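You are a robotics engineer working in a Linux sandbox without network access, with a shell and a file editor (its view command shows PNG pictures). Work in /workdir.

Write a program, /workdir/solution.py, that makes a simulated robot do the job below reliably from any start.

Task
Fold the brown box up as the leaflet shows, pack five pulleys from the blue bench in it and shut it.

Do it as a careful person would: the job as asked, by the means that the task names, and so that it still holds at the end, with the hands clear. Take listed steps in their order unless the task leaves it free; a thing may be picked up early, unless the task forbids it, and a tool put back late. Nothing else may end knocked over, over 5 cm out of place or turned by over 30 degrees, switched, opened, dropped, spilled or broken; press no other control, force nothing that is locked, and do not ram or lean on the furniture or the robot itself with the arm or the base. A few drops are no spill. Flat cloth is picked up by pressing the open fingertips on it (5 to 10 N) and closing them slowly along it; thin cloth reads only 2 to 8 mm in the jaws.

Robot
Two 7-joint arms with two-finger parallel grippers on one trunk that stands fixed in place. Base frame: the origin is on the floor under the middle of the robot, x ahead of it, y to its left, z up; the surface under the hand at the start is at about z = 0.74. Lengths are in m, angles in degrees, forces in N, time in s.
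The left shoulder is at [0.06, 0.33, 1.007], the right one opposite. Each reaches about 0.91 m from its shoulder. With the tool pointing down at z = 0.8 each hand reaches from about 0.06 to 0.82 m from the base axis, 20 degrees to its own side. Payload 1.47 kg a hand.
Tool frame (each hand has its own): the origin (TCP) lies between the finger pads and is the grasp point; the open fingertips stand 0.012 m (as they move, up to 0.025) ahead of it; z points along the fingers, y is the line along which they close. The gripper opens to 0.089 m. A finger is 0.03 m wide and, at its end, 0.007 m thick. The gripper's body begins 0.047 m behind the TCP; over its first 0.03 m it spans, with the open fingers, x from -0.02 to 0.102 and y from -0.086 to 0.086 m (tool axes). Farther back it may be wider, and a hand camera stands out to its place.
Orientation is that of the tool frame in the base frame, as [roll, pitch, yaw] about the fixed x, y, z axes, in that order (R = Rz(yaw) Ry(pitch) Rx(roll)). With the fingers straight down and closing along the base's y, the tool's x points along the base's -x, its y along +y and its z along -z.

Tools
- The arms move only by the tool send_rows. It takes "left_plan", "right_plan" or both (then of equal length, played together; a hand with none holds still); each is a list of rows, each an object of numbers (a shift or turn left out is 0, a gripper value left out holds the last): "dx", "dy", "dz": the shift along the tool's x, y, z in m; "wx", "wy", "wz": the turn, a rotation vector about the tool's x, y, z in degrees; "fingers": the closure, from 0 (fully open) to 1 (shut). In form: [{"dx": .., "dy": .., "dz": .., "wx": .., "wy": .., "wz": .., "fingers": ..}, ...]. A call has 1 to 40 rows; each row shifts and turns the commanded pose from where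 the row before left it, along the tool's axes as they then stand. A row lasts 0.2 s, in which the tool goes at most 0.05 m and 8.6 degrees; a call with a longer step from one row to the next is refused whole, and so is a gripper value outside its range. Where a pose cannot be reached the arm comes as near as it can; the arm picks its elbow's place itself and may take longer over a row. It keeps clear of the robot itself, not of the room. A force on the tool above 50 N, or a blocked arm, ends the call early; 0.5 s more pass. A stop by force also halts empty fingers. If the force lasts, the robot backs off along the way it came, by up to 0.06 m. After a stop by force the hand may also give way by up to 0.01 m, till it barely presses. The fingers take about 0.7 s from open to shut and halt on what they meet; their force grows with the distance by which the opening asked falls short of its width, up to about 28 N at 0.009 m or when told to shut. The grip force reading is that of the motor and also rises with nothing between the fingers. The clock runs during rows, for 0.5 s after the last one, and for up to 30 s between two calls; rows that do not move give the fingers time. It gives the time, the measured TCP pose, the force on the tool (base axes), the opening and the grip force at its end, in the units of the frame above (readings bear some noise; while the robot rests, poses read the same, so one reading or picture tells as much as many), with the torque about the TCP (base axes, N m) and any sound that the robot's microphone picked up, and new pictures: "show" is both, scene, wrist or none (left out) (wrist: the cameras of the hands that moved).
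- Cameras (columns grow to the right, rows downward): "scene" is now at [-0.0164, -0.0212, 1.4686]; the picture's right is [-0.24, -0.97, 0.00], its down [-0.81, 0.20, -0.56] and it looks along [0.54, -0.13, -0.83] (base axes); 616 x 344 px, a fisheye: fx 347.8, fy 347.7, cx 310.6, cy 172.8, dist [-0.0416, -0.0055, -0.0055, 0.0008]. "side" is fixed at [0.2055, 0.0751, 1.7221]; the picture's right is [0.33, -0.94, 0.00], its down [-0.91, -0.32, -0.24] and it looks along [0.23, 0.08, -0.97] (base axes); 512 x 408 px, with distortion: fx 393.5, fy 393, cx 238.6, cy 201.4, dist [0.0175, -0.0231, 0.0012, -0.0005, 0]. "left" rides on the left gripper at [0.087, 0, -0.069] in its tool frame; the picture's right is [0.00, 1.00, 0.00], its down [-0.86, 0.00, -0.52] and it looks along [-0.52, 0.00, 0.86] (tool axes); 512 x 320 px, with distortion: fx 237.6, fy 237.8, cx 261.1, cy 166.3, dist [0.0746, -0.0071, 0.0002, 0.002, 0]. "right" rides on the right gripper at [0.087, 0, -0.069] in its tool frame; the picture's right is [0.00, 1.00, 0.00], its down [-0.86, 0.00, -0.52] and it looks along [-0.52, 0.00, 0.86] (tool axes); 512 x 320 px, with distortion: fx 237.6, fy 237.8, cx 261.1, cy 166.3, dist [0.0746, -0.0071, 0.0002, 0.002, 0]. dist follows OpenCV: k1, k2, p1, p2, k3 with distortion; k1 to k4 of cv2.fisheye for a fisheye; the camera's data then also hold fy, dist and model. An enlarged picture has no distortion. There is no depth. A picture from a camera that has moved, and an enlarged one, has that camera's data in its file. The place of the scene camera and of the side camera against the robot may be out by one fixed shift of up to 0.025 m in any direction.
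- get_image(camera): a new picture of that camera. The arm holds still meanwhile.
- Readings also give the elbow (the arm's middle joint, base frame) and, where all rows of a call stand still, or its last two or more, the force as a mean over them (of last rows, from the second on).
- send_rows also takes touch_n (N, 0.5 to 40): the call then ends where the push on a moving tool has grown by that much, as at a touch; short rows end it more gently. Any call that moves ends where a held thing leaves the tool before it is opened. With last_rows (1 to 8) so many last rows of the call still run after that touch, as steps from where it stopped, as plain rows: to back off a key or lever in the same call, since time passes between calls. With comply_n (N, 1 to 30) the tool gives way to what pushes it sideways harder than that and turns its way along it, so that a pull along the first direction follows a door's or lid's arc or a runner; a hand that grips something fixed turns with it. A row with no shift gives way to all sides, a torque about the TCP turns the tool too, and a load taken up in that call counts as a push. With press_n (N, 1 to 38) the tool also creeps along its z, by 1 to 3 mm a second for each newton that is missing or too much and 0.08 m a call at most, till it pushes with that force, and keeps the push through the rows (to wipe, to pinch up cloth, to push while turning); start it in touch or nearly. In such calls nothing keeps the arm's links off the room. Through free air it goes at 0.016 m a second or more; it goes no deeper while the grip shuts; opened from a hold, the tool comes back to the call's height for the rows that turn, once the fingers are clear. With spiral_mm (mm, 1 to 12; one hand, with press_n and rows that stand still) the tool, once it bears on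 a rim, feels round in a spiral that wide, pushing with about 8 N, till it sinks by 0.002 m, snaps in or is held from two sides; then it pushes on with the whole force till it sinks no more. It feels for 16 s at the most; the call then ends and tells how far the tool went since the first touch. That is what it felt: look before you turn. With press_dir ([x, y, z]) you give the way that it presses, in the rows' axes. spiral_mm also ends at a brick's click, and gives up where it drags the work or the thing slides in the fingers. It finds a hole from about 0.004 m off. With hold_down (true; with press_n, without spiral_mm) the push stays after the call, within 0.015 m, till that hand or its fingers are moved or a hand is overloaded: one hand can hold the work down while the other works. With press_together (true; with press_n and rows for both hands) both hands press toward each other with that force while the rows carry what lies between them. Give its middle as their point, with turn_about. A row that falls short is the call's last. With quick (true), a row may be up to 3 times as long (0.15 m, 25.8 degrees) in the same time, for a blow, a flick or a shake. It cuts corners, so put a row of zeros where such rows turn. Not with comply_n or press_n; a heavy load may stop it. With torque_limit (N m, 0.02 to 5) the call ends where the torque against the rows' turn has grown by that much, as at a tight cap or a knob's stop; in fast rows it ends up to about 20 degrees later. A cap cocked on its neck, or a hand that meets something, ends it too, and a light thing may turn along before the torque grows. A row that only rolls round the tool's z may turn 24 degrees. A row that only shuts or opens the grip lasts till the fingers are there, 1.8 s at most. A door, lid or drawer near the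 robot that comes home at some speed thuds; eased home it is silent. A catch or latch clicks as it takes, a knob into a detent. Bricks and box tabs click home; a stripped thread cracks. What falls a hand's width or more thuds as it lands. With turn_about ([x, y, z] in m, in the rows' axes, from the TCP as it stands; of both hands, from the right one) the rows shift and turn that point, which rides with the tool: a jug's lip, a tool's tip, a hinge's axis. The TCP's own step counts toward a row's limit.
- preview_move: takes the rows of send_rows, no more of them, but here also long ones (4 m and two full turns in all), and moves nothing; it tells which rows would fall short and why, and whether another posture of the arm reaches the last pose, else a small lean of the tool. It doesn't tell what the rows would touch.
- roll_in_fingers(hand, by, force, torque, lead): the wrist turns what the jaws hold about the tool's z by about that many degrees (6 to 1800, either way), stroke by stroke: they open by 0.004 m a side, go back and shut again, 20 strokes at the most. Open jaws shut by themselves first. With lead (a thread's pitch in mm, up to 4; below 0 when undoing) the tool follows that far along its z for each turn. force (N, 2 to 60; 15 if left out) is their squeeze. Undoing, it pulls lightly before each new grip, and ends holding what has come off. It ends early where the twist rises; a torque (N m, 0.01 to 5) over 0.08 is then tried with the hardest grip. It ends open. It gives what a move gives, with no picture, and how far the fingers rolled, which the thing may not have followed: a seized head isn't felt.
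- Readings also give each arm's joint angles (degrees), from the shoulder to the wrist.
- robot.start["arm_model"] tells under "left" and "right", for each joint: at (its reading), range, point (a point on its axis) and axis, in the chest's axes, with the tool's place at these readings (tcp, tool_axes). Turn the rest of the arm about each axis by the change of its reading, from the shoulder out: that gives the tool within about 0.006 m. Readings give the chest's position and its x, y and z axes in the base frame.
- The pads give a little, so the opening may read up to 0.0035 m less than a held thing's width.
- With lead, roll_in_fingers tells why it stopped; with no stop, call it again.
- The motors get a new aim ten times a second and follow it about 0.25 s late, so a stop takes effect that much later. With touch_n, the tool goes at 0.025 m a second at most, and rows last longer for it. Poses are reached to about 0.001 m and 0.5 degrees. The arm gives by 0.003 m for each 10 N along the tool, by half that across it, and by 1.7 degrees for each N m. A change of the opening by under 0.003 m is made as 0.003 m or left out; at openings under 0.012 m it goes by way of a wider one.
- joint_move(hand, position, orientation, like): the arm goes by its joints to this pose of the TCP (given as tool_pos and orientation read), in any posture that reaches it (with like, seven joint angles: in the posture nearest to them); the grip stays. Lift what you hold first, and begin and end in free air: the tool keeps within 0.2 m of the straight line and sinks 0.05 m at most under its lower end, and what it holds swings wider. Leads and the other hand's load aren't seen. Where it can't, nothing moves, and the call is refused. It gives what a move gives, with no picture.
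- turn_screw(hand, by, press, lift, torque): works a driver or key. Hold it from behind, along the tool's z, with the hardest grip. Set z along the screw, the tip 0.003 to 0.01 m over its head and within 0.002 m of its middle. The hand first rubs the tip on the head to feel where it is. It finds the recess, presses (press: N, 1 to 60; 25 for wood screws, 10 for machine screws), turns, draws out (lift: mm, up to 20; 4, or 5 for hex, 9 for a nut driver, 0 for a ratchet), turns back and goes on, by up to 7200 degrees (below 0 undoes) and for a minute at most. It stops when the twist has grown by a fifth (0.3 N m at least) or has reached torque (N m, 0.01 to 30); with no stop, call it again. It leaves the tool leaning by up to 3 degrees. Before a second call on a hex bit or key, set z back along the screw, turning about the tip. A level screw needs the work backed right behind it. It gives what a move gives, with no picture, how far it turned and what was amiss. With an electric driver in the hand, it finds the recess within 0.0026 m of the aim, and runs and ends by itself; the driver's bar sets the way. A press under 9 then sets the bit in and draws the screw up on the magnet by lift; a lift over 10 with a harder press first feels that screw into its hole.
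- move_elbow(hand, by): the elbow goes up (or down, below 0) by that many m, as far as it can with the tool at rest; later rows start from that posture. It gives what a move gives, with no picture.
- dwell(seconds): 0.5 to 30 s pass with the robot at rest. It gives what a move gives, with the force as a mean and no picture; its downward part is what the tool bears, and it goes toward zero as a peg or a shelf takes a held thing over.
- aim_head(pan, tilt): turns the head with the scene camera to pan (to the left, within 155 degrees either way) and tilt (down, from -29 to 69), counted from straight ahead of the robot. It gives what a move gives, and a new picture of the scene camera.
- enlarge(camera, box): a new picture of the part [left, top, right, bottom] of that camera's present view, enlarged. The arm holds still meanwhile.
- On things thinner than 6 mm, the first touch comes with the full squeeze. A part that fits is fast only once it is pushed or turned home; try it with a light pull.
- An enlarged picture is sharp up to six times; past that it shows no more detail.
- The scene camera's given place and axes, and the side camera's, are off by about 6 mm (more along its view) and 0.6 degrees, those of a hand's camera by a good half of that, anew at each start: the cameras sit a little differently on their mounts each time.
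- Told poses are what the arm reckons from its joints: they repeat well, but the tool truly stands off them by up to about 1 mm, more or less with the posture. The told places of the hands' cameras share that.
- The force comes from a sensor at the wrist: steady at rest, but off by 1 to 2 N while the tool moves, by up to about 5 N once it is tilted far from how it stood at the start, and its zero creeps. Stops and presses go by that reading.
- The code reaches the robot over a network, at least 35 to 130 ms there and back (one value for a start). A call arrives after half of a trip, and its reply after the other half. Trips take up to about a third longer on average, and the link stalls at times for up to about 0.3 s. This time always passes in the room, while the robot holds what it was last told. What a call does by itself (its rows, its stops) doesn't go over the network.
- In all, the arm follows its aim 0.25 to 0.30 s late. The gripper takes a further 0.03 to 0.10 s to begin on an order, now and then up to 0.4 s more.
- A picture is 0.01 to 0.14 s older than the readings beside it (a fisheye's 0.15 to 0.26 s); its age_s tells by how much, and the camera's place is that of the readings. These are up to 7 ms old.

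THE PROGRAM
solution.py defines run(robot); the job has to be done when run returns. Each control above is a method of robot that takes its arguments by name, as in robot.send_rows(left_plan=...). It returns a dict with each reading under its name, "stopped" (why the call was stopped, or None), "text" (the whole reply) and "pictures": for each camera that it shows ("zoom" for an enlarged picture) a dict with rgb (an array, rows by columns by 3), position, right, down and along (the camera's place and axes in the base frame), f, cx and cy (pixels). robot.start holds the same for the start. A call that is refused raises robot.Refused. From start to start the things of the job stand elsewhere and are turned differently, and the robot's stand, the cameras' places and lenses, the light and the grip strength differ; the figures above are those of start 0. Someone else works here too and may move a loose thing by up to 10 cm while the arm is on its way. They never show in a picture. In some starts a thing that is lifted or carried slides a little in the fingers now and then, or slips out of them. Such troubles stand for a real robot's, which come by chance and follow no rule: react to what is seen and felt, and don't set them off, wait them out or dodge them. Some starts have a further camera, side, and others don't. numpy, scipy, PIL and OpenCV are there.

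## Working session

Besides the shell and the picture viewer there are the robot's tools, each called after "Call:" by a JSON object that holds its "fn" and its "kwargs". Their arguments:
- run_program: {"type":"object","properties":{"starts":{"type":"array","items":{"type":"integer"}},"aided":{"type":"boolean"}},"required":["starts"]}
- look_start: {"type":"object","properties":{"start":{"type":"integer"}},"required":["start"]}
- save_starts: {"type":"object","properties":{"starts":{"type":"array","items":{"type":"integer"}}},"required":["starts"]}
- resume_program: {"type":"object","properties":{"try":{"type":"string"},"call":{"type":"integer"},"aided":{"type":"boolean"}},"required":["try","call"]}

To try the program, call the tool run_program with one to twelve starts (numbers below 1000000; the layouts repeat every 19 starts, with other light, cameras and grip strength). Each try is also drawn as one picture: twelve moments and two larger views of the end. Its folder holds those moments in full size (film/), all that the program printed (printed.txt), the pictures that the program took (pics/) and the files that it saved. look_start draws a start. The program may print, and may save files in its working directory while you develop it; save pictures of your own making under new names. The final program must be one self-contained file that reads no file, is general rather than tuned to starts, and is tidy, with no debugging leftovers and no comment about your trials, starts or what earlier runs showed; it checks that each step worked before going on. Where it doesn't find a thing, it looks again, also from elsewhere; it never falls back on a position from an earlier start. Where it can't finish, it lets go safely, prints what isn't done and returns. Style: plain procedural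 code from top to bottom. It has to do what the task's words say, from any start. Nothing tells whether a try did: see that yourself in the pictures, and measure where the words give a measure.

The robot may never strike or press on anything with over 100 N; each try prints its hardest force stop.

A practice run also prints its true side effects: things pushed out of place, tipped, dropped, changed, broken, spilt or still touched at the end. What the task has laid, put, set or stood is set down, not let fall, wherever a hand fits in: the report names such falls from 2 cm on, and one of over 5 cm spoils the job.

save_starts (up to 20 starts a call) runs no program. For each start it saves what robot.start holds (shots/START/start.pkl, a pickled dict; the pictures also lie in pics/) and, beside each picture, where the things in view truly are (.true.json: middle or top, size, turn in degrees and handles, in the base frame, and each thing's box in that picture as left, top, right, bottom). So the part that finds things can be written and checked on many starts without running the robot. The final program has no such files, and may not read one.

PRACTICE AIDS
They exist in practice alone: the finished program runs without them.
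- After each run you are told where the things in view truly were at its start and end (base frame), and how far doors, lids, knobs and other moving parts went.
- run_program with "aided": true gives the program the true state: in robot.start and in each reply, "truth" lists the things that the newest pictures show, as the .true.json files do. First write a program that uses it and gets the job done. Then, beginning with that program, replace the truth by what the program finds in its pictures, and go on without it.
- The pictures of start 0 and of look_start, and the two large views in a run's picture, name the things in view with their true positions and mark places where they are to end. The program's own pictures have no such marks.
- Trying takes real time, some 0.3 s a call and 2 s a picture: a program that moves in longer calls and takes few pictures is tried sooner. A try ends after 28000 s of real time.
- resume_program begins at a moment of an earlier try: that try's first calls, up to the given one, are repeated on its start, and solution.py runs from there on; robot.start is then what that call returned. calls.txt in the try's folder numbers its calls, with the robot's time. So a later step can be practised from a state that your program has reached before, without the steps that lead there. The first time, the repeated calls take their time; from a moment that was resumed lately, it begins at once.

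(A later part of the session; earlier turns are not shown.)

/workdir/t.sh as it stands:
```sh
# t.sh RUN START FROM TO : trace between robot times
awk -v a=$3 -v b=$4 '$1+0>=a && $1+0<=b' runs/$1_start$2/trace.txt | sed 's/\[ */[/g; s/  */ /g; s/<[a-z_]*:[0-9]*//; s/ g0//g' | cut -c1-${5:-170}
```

Call:
{"fn": "run_program", "kwargs": {"starts": [19,23,28,36,31,35], "aided": true}}

```text
start 19: the program ran to its end; ended at 768 s after 396 calls; force stops 0; side effects: none; picture: runs/053_start19/film.png
truly, at the start (base frame, m): brown box middle [0.485, 0.202, 0.741], turned 1.0 degrees; pulley middle [0.38, -0.144, 0.749], turned -88.0 degrees; brown box inside top [0.485, 0.203, 0.743], turned 1.0 degrees; pulley middle [0.361, -0.007, 0.749], turned -87.0 degrees; pulley middle [0.502, -0.148, 0.749], turned -13.0 degrees; pulley middle [0.45, -0.025, 0.749], turned -40.0 degrees; pulley middle [0.542, -0.062, 0.749], turned 5.0 degrees; brown box left side middle [0.369, 0.2, 0.741], turned to 0.0 degrees (shut 90.0, open 0.0); brown box left front ear middle [0.371, 0.078, 0.741], turned to -0.0 degrees (shut 90.0, open 0.0); brown box front wall middle [0.486, 0.081, 0.741], turned to -0.0 degrees (shut 90.0, open 0.0); brown box wall top middle [0.487, 0.053, 0.741], turned to -0.0 degrees (shut 90.0, open 0.0); brown box left back ear middle [0.368, 0.32, 0.741], turned to 0.0 degrees (shut 90.0, open 0.0); brown box back wall middle [0.483, 0.322, 0.741], turned to -0.0 degrees (shut 90.0, open 0.0); brown box inner wall middle [0.487, 0.026, 0.741], turned to 0.0 degrees (shut 90.0, open 0.0); brown box right side middle [0.6, 0.203, 0.741], turned to 0.0 degrees (shut 90.0, open 0.0); brown box right front ear middle [0.602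, 0.081, 0.741], turned to -0.0 degrees (shut 90.0, open 0.0)
truly, at the end (base frame, m): brown box middle [0.409, 0.117, 0.741], turned 0.0 degrees; pulley middle [0.311, -0.09, 0.749], turned -87.0 degrees; brown box inside top [0.409, 0.119, 0.743], turned 0.0 degrees; pulley middle [0.586, -0.133, 0.749], turned -62.0 degrees; pulley middle [0.553, -0.218, 0.749], turned 5.0 degrees; pulley middle [0.38, -0.144, 0.749], turned -88.0 degrees; pulley middle [0.502, -0.148, 0.749], turned -13.0 degrees; brown box right lid wing middle [0.498, 0.351, 0.788], turned to 78.0 degrees (shut 90.0, open 0.0); brown box wall top middle [0.409, 0.024, 0.789], turned to 91.6 degrees (shut 90.0, open 0.0); brown box lid flap middle [0.407, 0.453, 0.802], turned to 37.9 degrees (shut 90.0, open 0.0); brown box lid middle [0.407, 0.351, 0.769], turned to -1.1 degrees (shut 90.0, open 0.0); brown box right front ear middle [0.472, 0.024, 0.766], turned to 89.6 degrees (shut 90.0, open 0.0); brown box front wall middle [0.41, 0.021, 0.766], turned to 89.4 degrees (shut 90.0, open 0.0); brown box inner wall middle [0.409, 0.028, 0.766], turned to 87.5 degrees (shut 90.0, open 0.0); brown box right back ear middle [0.473, 0.213, 0.766], turned to 85.6 degrees (shut 90.0, open 0.0); brown box left lid wing middle [0.308, 0.351, 0.784], turned to 50.9 degrees (shut 90.0, open 0.0)
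truly, parts that move: brown box left side turns from 90 (shut) to 0 (open) degrees: 0 at the start, 0 to 148.5 on the way, 90.3 at the end; brown box left front ear turns from 90 (shut) to 0 (open) degrees: -0 at the start, -35.3 to 154.4 on the way, 89.6 at the end; brown box front wall turns from 90 (shut) to 0 (open) degrees: -0 at the start, -0.2 to 90.6 on the way, 89.4 at the end; brown box wall top turns from 90 (shut) to 0 (open) degrees: -0 at the start, -0 to 97.3 on the way, 91.6 at the end; brown box left back ear turns from 90 (shut) to 0 (open) degrees: 0 at the start, -35.3 to 153.5 on the way, 87.4 at the end; brown box back wall turns from 90 (shut) to 0 (open) degrees: -0 at the start, -0 to 85.9 on the way, 10.8 at the end; brown box inner wall turns from 90 (shut) to 0 (open) degrees: 0 at the start, 0 to 106.6 on the way, 87.5 at the end; brown box right side turns from 90 (shut) to 0 (open) degrees: 0 at the start, 0 to 146.7 on the way, 89.4 at the end
Stopped: crease_wing did not work. Not done: fold lid, pack pulleys, shut box.
DONE

start 23: the program ran to its end; ended at 779 s after 403 calls; force stops 0; side effects: none; picture: runs/053_start23/film.png
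truly, at the start (base frame, m): brown box middle [0.424, 0.21, 0.741], turned -1.0 degrees; pulley middle [0.277, -0.018, 0.749], turned -105.0 degrees; brown box inside top [0.424, 0.211, 0.743], turned -1.0 degrees; pulley middle [0.285, -0.103, 0.749], turned -59.0 degrees; pulley middle [0.547, -0.024, 0.749], turned 3.0 degrees; pulley middle [0.4, -0.025, 0.749], turned -40.0 degrees; pulley middle [0.471, -0.128, 0.749], turned 12.0 degrees; brown box right side middle [0.54, 0.208, 0.741], turned to 0.0 degrees (shut 90.0, open 0.0); brown box back wall middle [0.426, 0.33, 0.741], turned to -0.0 degrees (shut 90.0, open 0.0); brown box right back ear middle [0.541, 0.328, 0.741], turned to 0.0 degrees (shut 90.0, open 0.0); leaflet middle [0.701, 0.302, 0.873], turned -78.0 degrees; brown box left side middle [0.308, 0.211, 0.741], turned to 0.0 degrees (shut 90.0, open 0.0); brown box front wall middle [0.422, 0.089, 0.741], turned to -0.0 degrees (shut 90.0, open 0.0); brown box left back ear middle [0.31, 0.332, 0.741], turned to 0.0 degrees (shut 90.0, open 0.0); brown box right front ear middle [0.538, 0.085, 0.741], turned to -0.0 degrees (shut 90.0, open 0.0); brown box lid middle [0.428, 0.446, 0.741], turned to 0.0 degrees (shut 90.0, open 0.0)
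truly, at the end (base frame, m): brown box middle [0.351, 0.121, 0.741], turned 0.0 degrees; pulley middle [0.379, -0.1, 0.749], turned -26.0 degrees; brown box inside top [0.351, 0.122, 0.743], turned 0.0 degrees; pulley middle [0.407, -0.182, 0.749], turned -17.0 degrees; pulley middle [0.554, -0.09, 0.749], turned 3.0 degrees; pulley middle [0.285, -0.103, 0.749], turned -59.0 degrees; pulley middle [0.471, -0.128, 0.749], turned 12.0 degrees; brown box right lid wing middle [0.44, 0.354, 0.79], turned to 77.4 degrees (shut 90.0, open 0.0); brown box lid flap middle [0.349, 0.456, 0.805], turned to 38.2 degrees (shut 90.0, open 0.0); brown box wall top middle [0.351, 0.027, 0.789], turned to 94.1 degrees (shut 90.0, open 0.0); brown box lid middle [0.349, 0.354, 0.771], turned to -1.1 degrees (shut 90.0, open 0.0); brown box right front ear middle [0.413, 0.028, 0.766], turned to 89.6 degrees (shut 90.0, open 0.0); brown box front wall middle [0.351, 0.024, 0.766], turned to 89.4 degrees (shut 90.0, open 0.0); brown box inner wall middle [0.351, 0.031, 0.765], turned to 85.1 degrees (shut 90.0, open 0.0); brown box right back ear middle [0.415, 0.216, 0.766], turned to 85.9 degrees (shut 90.0, open 0.0); brown box left lid wing middle [0.25, 0.353, 0.786], turned to 51.0 degrees (shut 90.0, open 0.0)
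truly, parts that move: brown box right side turns from 90 (shut) to 0 (open) degrees: 0 at the start, -0.1 to 146.6 on the way, 89.7 at the end; brown box back wall turns from 90 (shut) to 0 (open) degrees: -0 at the start, -0 to 87.8 on the way, 11.5 at the end; brown box right back ear turns from 90 (shut) to 0 (open) degrees: 0 at the start, -27.9 to 152.2 on the way, 85.9 at the end; brown box left side turns from 90 (shut) to 0 (open) degrees: 0 at the start, 0 to 149.9 on the way, 90.6 at the end; brown box front wall turns from 90 (shut) to 0 (open) degrees: -0 at the start, -0.1 to 90.6 on the way, 89.4 at the end; brown box left back ear turns from 90 (shut) to 0 (open) degrees: 0 at the start, -41 to 153.9 on the way, 87.3 at the end; brown box right front ear turns from 90 (shut) to 0 (open) degrees: -0 at the start, -27.9 to 153.9 on the way, 89.6 at the end; brown box lid turns from 90 (shut) to 0 (open) degrees: 0 at the start, -3.3 to 0.5 on the way, -1.1 at the end
Stopped: crease_wing did not work. Not done: fold lid, pack pulleys, shut box.
DONE

start 28: the program ran to its end; ended at 769 s after 409 calls; force stops 0; side effects: none; picture: runs/053_start28/film.png
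truly, at the start (base frame, m): brown box middle [0.494, 0.333, 0.741], turned -33.0 degrees; pulley middle [0.418, -0.083, 0.749], turned -64.0 degrees; brown box inside top [0.495, 0.334, 0.743], turned -33.0 degrees; pulley middle [0.5, 0.045, 0.749], turned -42.0 degrees; pulley middle [0.591, -0.047, 0.749], turned -4.0 degrees; pulley middle [0.508, -0.101, 0.749], turned -32.0 degrees; pulley middle [0.392, 0.065, 0.749], turned -96.0 degrees; brown box back wall middle [0.56, 0.434, 0.741], turned to -0.0 degrees (shut 90.0, open 0.0); brown box left back ear middle [0.463, 0.496, 0.741], turned to 0.0 degrees (shut 90.0, open 0.0); brown box left side middle [0.397, 0.396, 0.741], turned to 0.0 degrees (shut 90.0, open 0.0); brown box lid middle [0.623, 0.53, 0.741], turned to 0.0 degrees (shut 90.0, open 0.0); brown box right back ear middle [0.656, 0.37, 0.741], turned to 0.0 degrees (shut 90.0, open 0.0); brown box left lid wing middle [0.536, 0.591, 0.741], turned to 0.0 degrees (shut 90.0, open 0.0); brown box right side middle [0.59, 0.269, 0.741], turned to 0.0 degrees (shut 90.0, open 0.0); brown box right lid wing middle [0.713, 0.475, 0.741], turned to 0.0 degrees (shut 90.0, open 0.0); brown box front wall middle [0.428, 0.231, 0.741], turned to -0.0 degrees (shut 90.0, open 0.0)
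truly, at the end (base frame, m): brown box middle [0.456, 0.118, 0.741], turned 0.0 degrees; pulley middle [0.37, -0.149, 0.749], turned -77.0 degrees; brown box inside top [0.456, 0.12, 0.743], turned 0.0 degrees; pulley middle [0.591, -0.13, 0.749], turned -84.0 degrees; pulley middle [0.526, -0.183, 0.749], turned 15.0 degrees; pulley middle [0.508, -0.101, 0.749], turned -32.0 degrees; pulley middle [0.418, -0.083, 0.749], turned -64.0 degrees; brown box right lid wing middle [0.547, 0.351, 0.787], turned to 77.9 degrees (shut 90.0, open 0.0); brown box wall top middle [0.456, 0.025, 0.789], turned to 91.3 degrees (shut 90.0, open 0.0); brown box lid flap middle [0.457, 0.454, 0.8], turned to 37.7 degrees (shut 90.0, open 0.0); brown box lid middle [0.456, 0.352, 0.768], turned to -1.2 degrees (shut 90.0, open 0.0); brown box front wall middle [0.456, 0.021, 0.766], turned to 89.4 degrees (shut 90.0, open 0.0); brown box inner wall middle [0.456, 0.028, 0.766], turned to 87.8 degrees (shut 90.0, open 0.0); brown box right back ear middle [0.521, 0.213, 0.766], turned to 86.7 degrees (shut 90.0, open 0.0); brown box left lid wing middle [0.358, 0.352, 0.783], turned to 51.2 degrees (shut 90.0, open 0.0); brown box left front ear middle [0.393, 0.025, 0.766], turned to 89.6 degrees (shut 90.0, open 0.0)
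truly, parts that move: brown box back wall turns from 90 (shut) to 0 (open) degrees: -0 at the start, -0 to 85.7 on the way, 11.9 at the end; brown box left back ear turns from 90 (shut) to 0 (open) degrees: 0 at the start, -32.2 to 151.4 on the way, 85.8 at the end; brown box left side turns from 90 (shut) to 0 (open) degrees: 0 at the start, 0 to 147.8 on the way, 89.9 at the end; brown box lid turns from 90 (shut) to 0 (open) degrees: 0 at the start, -3.2 to 8.7 on the way, -1.2 at the end; brown box right back ear turns from 90 (shut) to 0 (open) degrees: 0 at the start, -26.5 to 151.1 on the way, 86.7 at the end; brown box left lid wing turns from 90 (shut) to 0 (open) degrees: 0 at the start, 0 to 94.3 on the way, 51.2 at the end; brown box right side turns from 90 (shut) to 0 (open) degrees: 0 at the start, -0.1 to 145.7 on the way, 89.4 at the end; brown box right lid wing turns from 90 (shut) to 0 (open) degrees: 0 at the start, 0 to 161.6 on the way, 77.9 at the end
Stopped: crease_wing did not work. Not done: fold lid, pack pulleys, shut box.
DONE

start 36: the program ran to its end; ended at 1049 s after 541 calls; force stops 1, the hardest at 50 N; side effects: none; picture: runs/053_start36/film.png
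truly, at the start (base frame, m): brown box middle [0.577, 0.324, 0.741], turned -21.0 degrees; pulley middle [0.452, -0.003, 0.749], turned -64.0 degrees; brown box inside top [0.578, 0.326, 0.743], turned -21.0 degrees; pulley middle [0.551, -0.141, 0.749], turned 21.0 degrees; pulley middle [0.462, 0.094, 0.749], turned -57.0 degrees; pulley middle [0.423, -0.085, 0.749], turned -65.0 degrees; pulley middle [0.549, 0.026, 0.749], turned 17.0 degrees; brown box left front ear middle [0.425, 0.252, 0.741], turned to -0.0 degrees (shut 90.0, open 0.0); brown box left side middle [0.469, 0.366, 0.741], turned to 0.0 degrees (shut 90.0, open 0.0); brown box wall top middle [0.523, 0.186, 0.741], turned to -0.0 degrees (shut 90.0, open 0.0); brown box front wall middle [0.533, 0.212, 0.741], turned to -0.0 degrees (shut 90.0, open 0.0); brown box inner wall middle [0.513, 0.161, 0.741], turned to 0.0 degrees (shut 90.0, open 0.0); brown box right front ear middle [0.64, 0.168, 0.741], turned to -0.0 degrees (shut 90.0, open 0.0); brown box left back ear middle [0.513, 0.478, 0.741], turned to 0.0 degrees (shut 90.0, open 0.0)
truly, at the end (base frame, m): brown box middle [0.506, 0.105, 0.741], turned -4.0 degrees; brown box inside top [0.506, 0.107, 0.743], turned -4.0 degrees; pulley middle [0.549, 0.062, 0.752], turned 11.0 degrees; pulley middle [0.504, 0.109, 0.752], turned -49.0 degrees; pulley middle [0.555, 0.146, 0.752], turned 17.0 degrees; brown box wall top middle [0.5, 0.012, 0.789], turned to 93.1 degrees (shut 90.0, open 0.0); brown box right front ear middle [0.562, 0.008, 0.766], turned to 89.6 degrees (shut 90.0, open 0.0); brown box front wall middle [0.499, 0.008, 0.766], turned to 89.4 degrees (shut 90.0, open 0.0); brown box lid flap middle [0.5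, 0.02, 0.769], turned to 86.7 degrees (shut 90.0, open 0.0); brown box inner wall middle [0.5, 0.016, 0.766], turned to 86.1 degrees (shut 90.0, open 0.0); brown box back wall middle [0.512, 0.203, 0.766], turned to 87.4 degrees (shut 90.0, open 0.0); brown box right back ear middle [0.576, 0.194, 0.766], turned to 89.4 degrees (shut 90.0, open 0.0); brown box left front ear middle [0.438, 0.016, 0.766], turned to 89.6 degrees (shut 90.0, open 0.0); brown box left back ear middle [0.448, 0.203, 0.765], turned to 89.4 degrees (shut 90.0, open 0.0); brown box lid middle [0.506, 0.112, 0.789], turned to 92.9 degrees (shut 90.0, open 0.0); brown box right lid wing middle [0.591, 0.103, 0.77], turned to 96.0 degrees (shut 90.0, open 0.0)
truly, parts that move: brown box left front ear turns from 90 (shut) to 0 (open) degrees: -0 at the start, -27.9 to 153.8 on the way, 89.6 at the end; brown box left side turns from 90 (shut) to 0 (open) degrees: 0 at the start, 0 to 146.8 on the way, 90 at the end; brown box wall top turns from 90 (shut) to 0 (open) degrees: -0 at the start, -0 to 97.2 on the way, 93.1 at the end; brown box front wall turns from 90 (shut) to 0 (open) degrees: -0 at the start, -0.2 to 90.6 on the way, 89.4 at the end; brown box inner wall turns from 90 (shut) to 0 (open) degrees: 0 at the start, 0 to 110.1 on the way, 86.1 at the end; brown box right front ear turns from 90 (shut) to 0 (open) degrees: -0 at the start, -27.9 to 151.7 on the way, 89.6 at the end; brown box left back ear turns from 90 (shut) to 0 (open) degrees: 0 at the start, -27.9 to 154 on the way, 89.4 at the end; brown box right side turns from 90 (shut) to 0 (open) degrees: 0 at the start, -0.1 to 146.2 on the way, 89.6 at the end
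The box is folded, packed and shut.
DONE

start 31: the program ran to its end; ended at 757 s after 386 calls; force stops 0; side effects: none; picture: runs/053_start31/film.png
truly, at the start (base frame, m): brown box middle [0.373, 0.191, 0.741], turned -4.0 degrees; pulley middle [0.488, -0.07, 0.749], turned 21.0 degrees; brown box inside top [0.373, 0.193, 0.743], turned -4.0 degrees; pulley middle [0.316, -0.077, 0.749], turned -90.0 degrees; pulley middle [0.3, -0.163, 0.749], turned -88.0 degrees; pulley middle [0.388, -0.082, 0.749], turned -20.0 degrees; pulley middle [0.425, -0.161, 0.749], turned 19.0 degrees; brown box right side middle [0.488, 0.183, 0.741], turned to 0.0 degrees (shut 90.0, open 0.0); brown box right front ear middle [0.48, 0.061, 0.741], turned to -0.0 degrees (shut 90.0, open 0.0); brown box front wall middle [0.365, 0.07, 0.741], turned to -0.0 degrees (shut 90.0, open 0.0); brown box wall top middle [0.363, 0.043, 0.741], turned to -0.0 degrees (shut 90.0, open 0.0); brown box inner wall middle [0.361, 0.016, 0.741], turned to 0.0 degrees (shut 90.0, open 0.0); brown box right back ear middle [0.496, 0.303, 0.741], turned to 0.0 degrees (shut 90.0, open 0.0); brown box back wall middle [0.38, 0.312, 0.741], turned to -0.0 degrees (shut 90.0, open 0.0); brown box left side middle [0.257, 0.199, 0.741], turned to 0.0 degrees (shut 90.0, open 0.0); brown box left front ear middle [0.249, 0.076, 0.741], turned to -0.0 degrees (shut 90.0, open 0.0)
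truly, at the end (base frame, m): brown box middle [0.354, 0.111, 0.741], turned 0.0 degrees; pulley middle [0.547, -0.099, 0.749], turned 21.0 degrees; brown box inside top [0.354, 0.112, 0.743], turned 0.0 degrees; pulley middle [0.366, -0.22, 0.749], turned -108.0 degrees; pulley middle [0.3, -0.163, 0.749], turned -88.0 degrees; pulley middle [0.388, -0.084, 0.749], turned -19.0 degrees; pulley middle [0.425, -0.161, 0.749], turned 19.0 degrees; brown box right lid wing middle [0.444, 0.343, 0.79], turned to 77.9 degrees (shut 90.0, open 0.0); brown box lid flap middle [0.353, 0.445, 0.805], turned to 38.5 degrees (shut 90.0, open 0.0); brown box wall top middle [0.355, 0.017, 0.789], turned to 92.3 degrees (shut 90.0, open 0.0); brown box lid middle [0.353, 0.344, 0.771], turned to -1.1 degrees (shut 90.0, open 0.0); brown box right front ear middle [0.417, 0.017, 0.766], turned to 89.6 degrees (shut 90.0, open 0.0); brown box front wall middle [0.355, 0.014, 0.766], turned to 89.4 degrees (shut 90.0, open 0.0); brown box inner wall middle [0.354, 0.021, 0.766], turned to 86.9 degrees (shut 90.0, open 0.0); brown box left lid wing middle [0.255, 0.343, 0.786], turned to 52.1 degrees (shut 90.0, open 0.0); brown box right back ear middle [0.418, 0.205, 0.766], turned to 87.3 degrees (shut 90.0, open 0.0)
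truly, parts that move: brown box right side turns from 90 (shut) to 0 (open) degrees: 0 at the start, -0.1 to 146 on the way, 89.5 at the end; brown box right front ear turns from 90 (shut) to 0 (open) degrees: -0 at the start, -27.4 to 153.7 on the way, 89.6 at the end; brown box front wall turns from 90 (shut) to 0 (open) degrees: -0 at the start, -0.2 to 90.6 on the way, 89.4 at the end; brown box wall top turns from 90 (shut) to 0 (open) degrees: -0 at the start, -0 to 97.2 on the way, 92.3 at the end; brown box inner wall turns from 90 (shut) to 0 (open) degrees: 0 at the start, 0 to 107.5 on the way, 86.9 at the end; brown box right back ear turns from 90 (shut) to 0 (open) degrees: 0 at the start, -27.4 to 151.8 on the way, 87.3 at the end; brown box back wall turns from 90 (shut) to 0 (open) degrees: -0 at the start, -0 to 86.8 on the way, 11.6 at the end; brown box left side turns from 90 (shut) to 0 (open) degrees: 0 at the start, 0 to 150.2 on the way, 90.4 at the end
Stopped: crease_wing did not work. Not done: fold lid, pack pulleys, shut box.
DONE

start 35: the program ran to its end; ended at 757 s after 404 calls; force stops 1, the hardest at 50 N; side effects: none; picture: runs/053_start35/film.png
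truly, at the start (base frame, m): brown box middle [0.386, 0.248, 0.741], turned 10.0 degrees; pulley middle [0.542, 0.046, 0.749], turned -10.0 degrees; brown box inside top [0.386, 0.25, 0.743], turned 10.0 degrees; pulley middle [0.486, -0.115, 0.749], turned -36.0 degrees; pulley middle [0.275, -0.011, 0.749], turned -90.0 degrees; pulley middle [0.308, -0.155, 0.749], turned -40.0 degrees; pulley middle [0.359, -0.018, 0.749], turned -53.0 degrees; brown box inner wall middle [0.418, 0.076, 0.741], turned to 0.0 degrees (shut 90.0, open 0.0); brown box wall top middle [0.413, 0.103, 0.741], turned to -0.0 degrees (shut 90.0, open 0.0); brown box back wall middle [0.364, 0.367, 0.741], turned to -0.0 degrees (shut 90.0, open 0.0); brown box left side middle [0.272, 0.227, 0.741], turned to 0.0 degrees (shut 90.0, open 0.0); brown box right side middle [0.5, 0.269, 0.741], turned to 0.0 degrees (shut 90.0, open 0.0); brown box front wall middle [0.408, 0.129, 0.741], turned to -0.0 degrees (shut 90.0, open 0.0); brown box left back ear middle [0.251, 0.346, 0.741], turned to 0.0 degrees (shut 90.0, open 0.0); brown box right back ear middle [0.478, 0.387, 0.741], turned to 0.0 degrees (shut 90.0, open 0.0); brown box left front ear middle [0.294, 0.107, 0.741], turned to -0.0 degrees (shut 90.0, open 0.0)
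truly, at the end (base frame, m): brown box middle [0.357, 0.117, 0.741], turned 0.0 degrees; pulley middle [0.569, -0.089, 0.749], turned -12.0 degrees; brown box inside top [0.357, 0.119, 0.743], turned 0.0 degrees; pulley middle [0.378, -0.097, 0.749], turned -30.0 degrees; pulley middle [0.416, -0.171, 0.749], turned 65.0 degrees; pulley middle [0.308, -0.155, 0.749], turned -40.0 degrees; pulley middle [0.486, -0.115, 0.749], turned -36.0 degrees; brown box right lid wing middle [0.447, 0.351, 0.788], turned to 78.2 degrees (shut 90.0, open 0.0); brown box lid flap middle [0.355, 0.453, 0.802], turned to 38.1 degrees (shut 90.0, open 0.0); brown box wall top middle [0.358, 0.023, 0.789], turned to 94.0 degrees (shut 90.0, open 0.0); brown box lid middle [0.356, 0.35, 0.769], turned to -1.2 degrees (shut 90.0, open 0.0); brown box right front ear middle [0.42, 0.024, 0.766], turned to 89.6 degrees (shut 90.0, open 0.0); brown box front wall middle [0.358, 0.02, 0.766], turned to 89.4 degrees (shut 90.0, open 0.0); brown box inner wall middle [0.358, 0.027, 0.765], turned to 85.1 degrees (shut 90.0, open 0.0); brown box right back ear middle [0.421, 0.213, 0.766], turned to 85.5 degrees (shut 90.0, open 0.0); brown box left lid wing middle [0.257, 0.35, 0.784], turned to 50.8 degrees (shut 90.0, open 0.0)
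truly, parts that move: brown box inner wall turns from 90 (shut) to 0 (open) degrees: 0 at the start, 0 to 106.4 on the way, 85.1 at the end; brown box wall top turns from 90 (shut) to 0 (open) degrees: -0 at the start, -0 to 97.3 on the way, 94 at the end; brown box back wall turns from 90 (shut) to 0 (open) degrees: -0 at the start, -0 to 87.5 on the way, 10.8 at the end; brown box left side turns from 90 (shut) to 0 (open) degrees: 0 at the start, 0 to 150.4 on the way, 90.1 at the end; brown box right side turns from 90 (shut) to 0 (open) degrees: 0 at the start, -0.1 to 145.6 on the way, 89.7 at the end; brown box front wall turns from 90 (shut) to 0 (open) degrees: -0 at the start, -0.2 to 90.6 on the way, 89.4 at the end; brown box left back ear turns from 90 (shut) to 0 (open) degrees: 0 at the start, -43 to 154.4 on the way, 87.7 at the end; brown box right back ear turns from 90 (shut) to 0 (open) degrees: 0 at the start, -26.1 to 151.4 on the way, 85.5 at the end
Stopped: crease_wing did not work. Not done: fold lid, pack pulleys, shut box.
DONE
```

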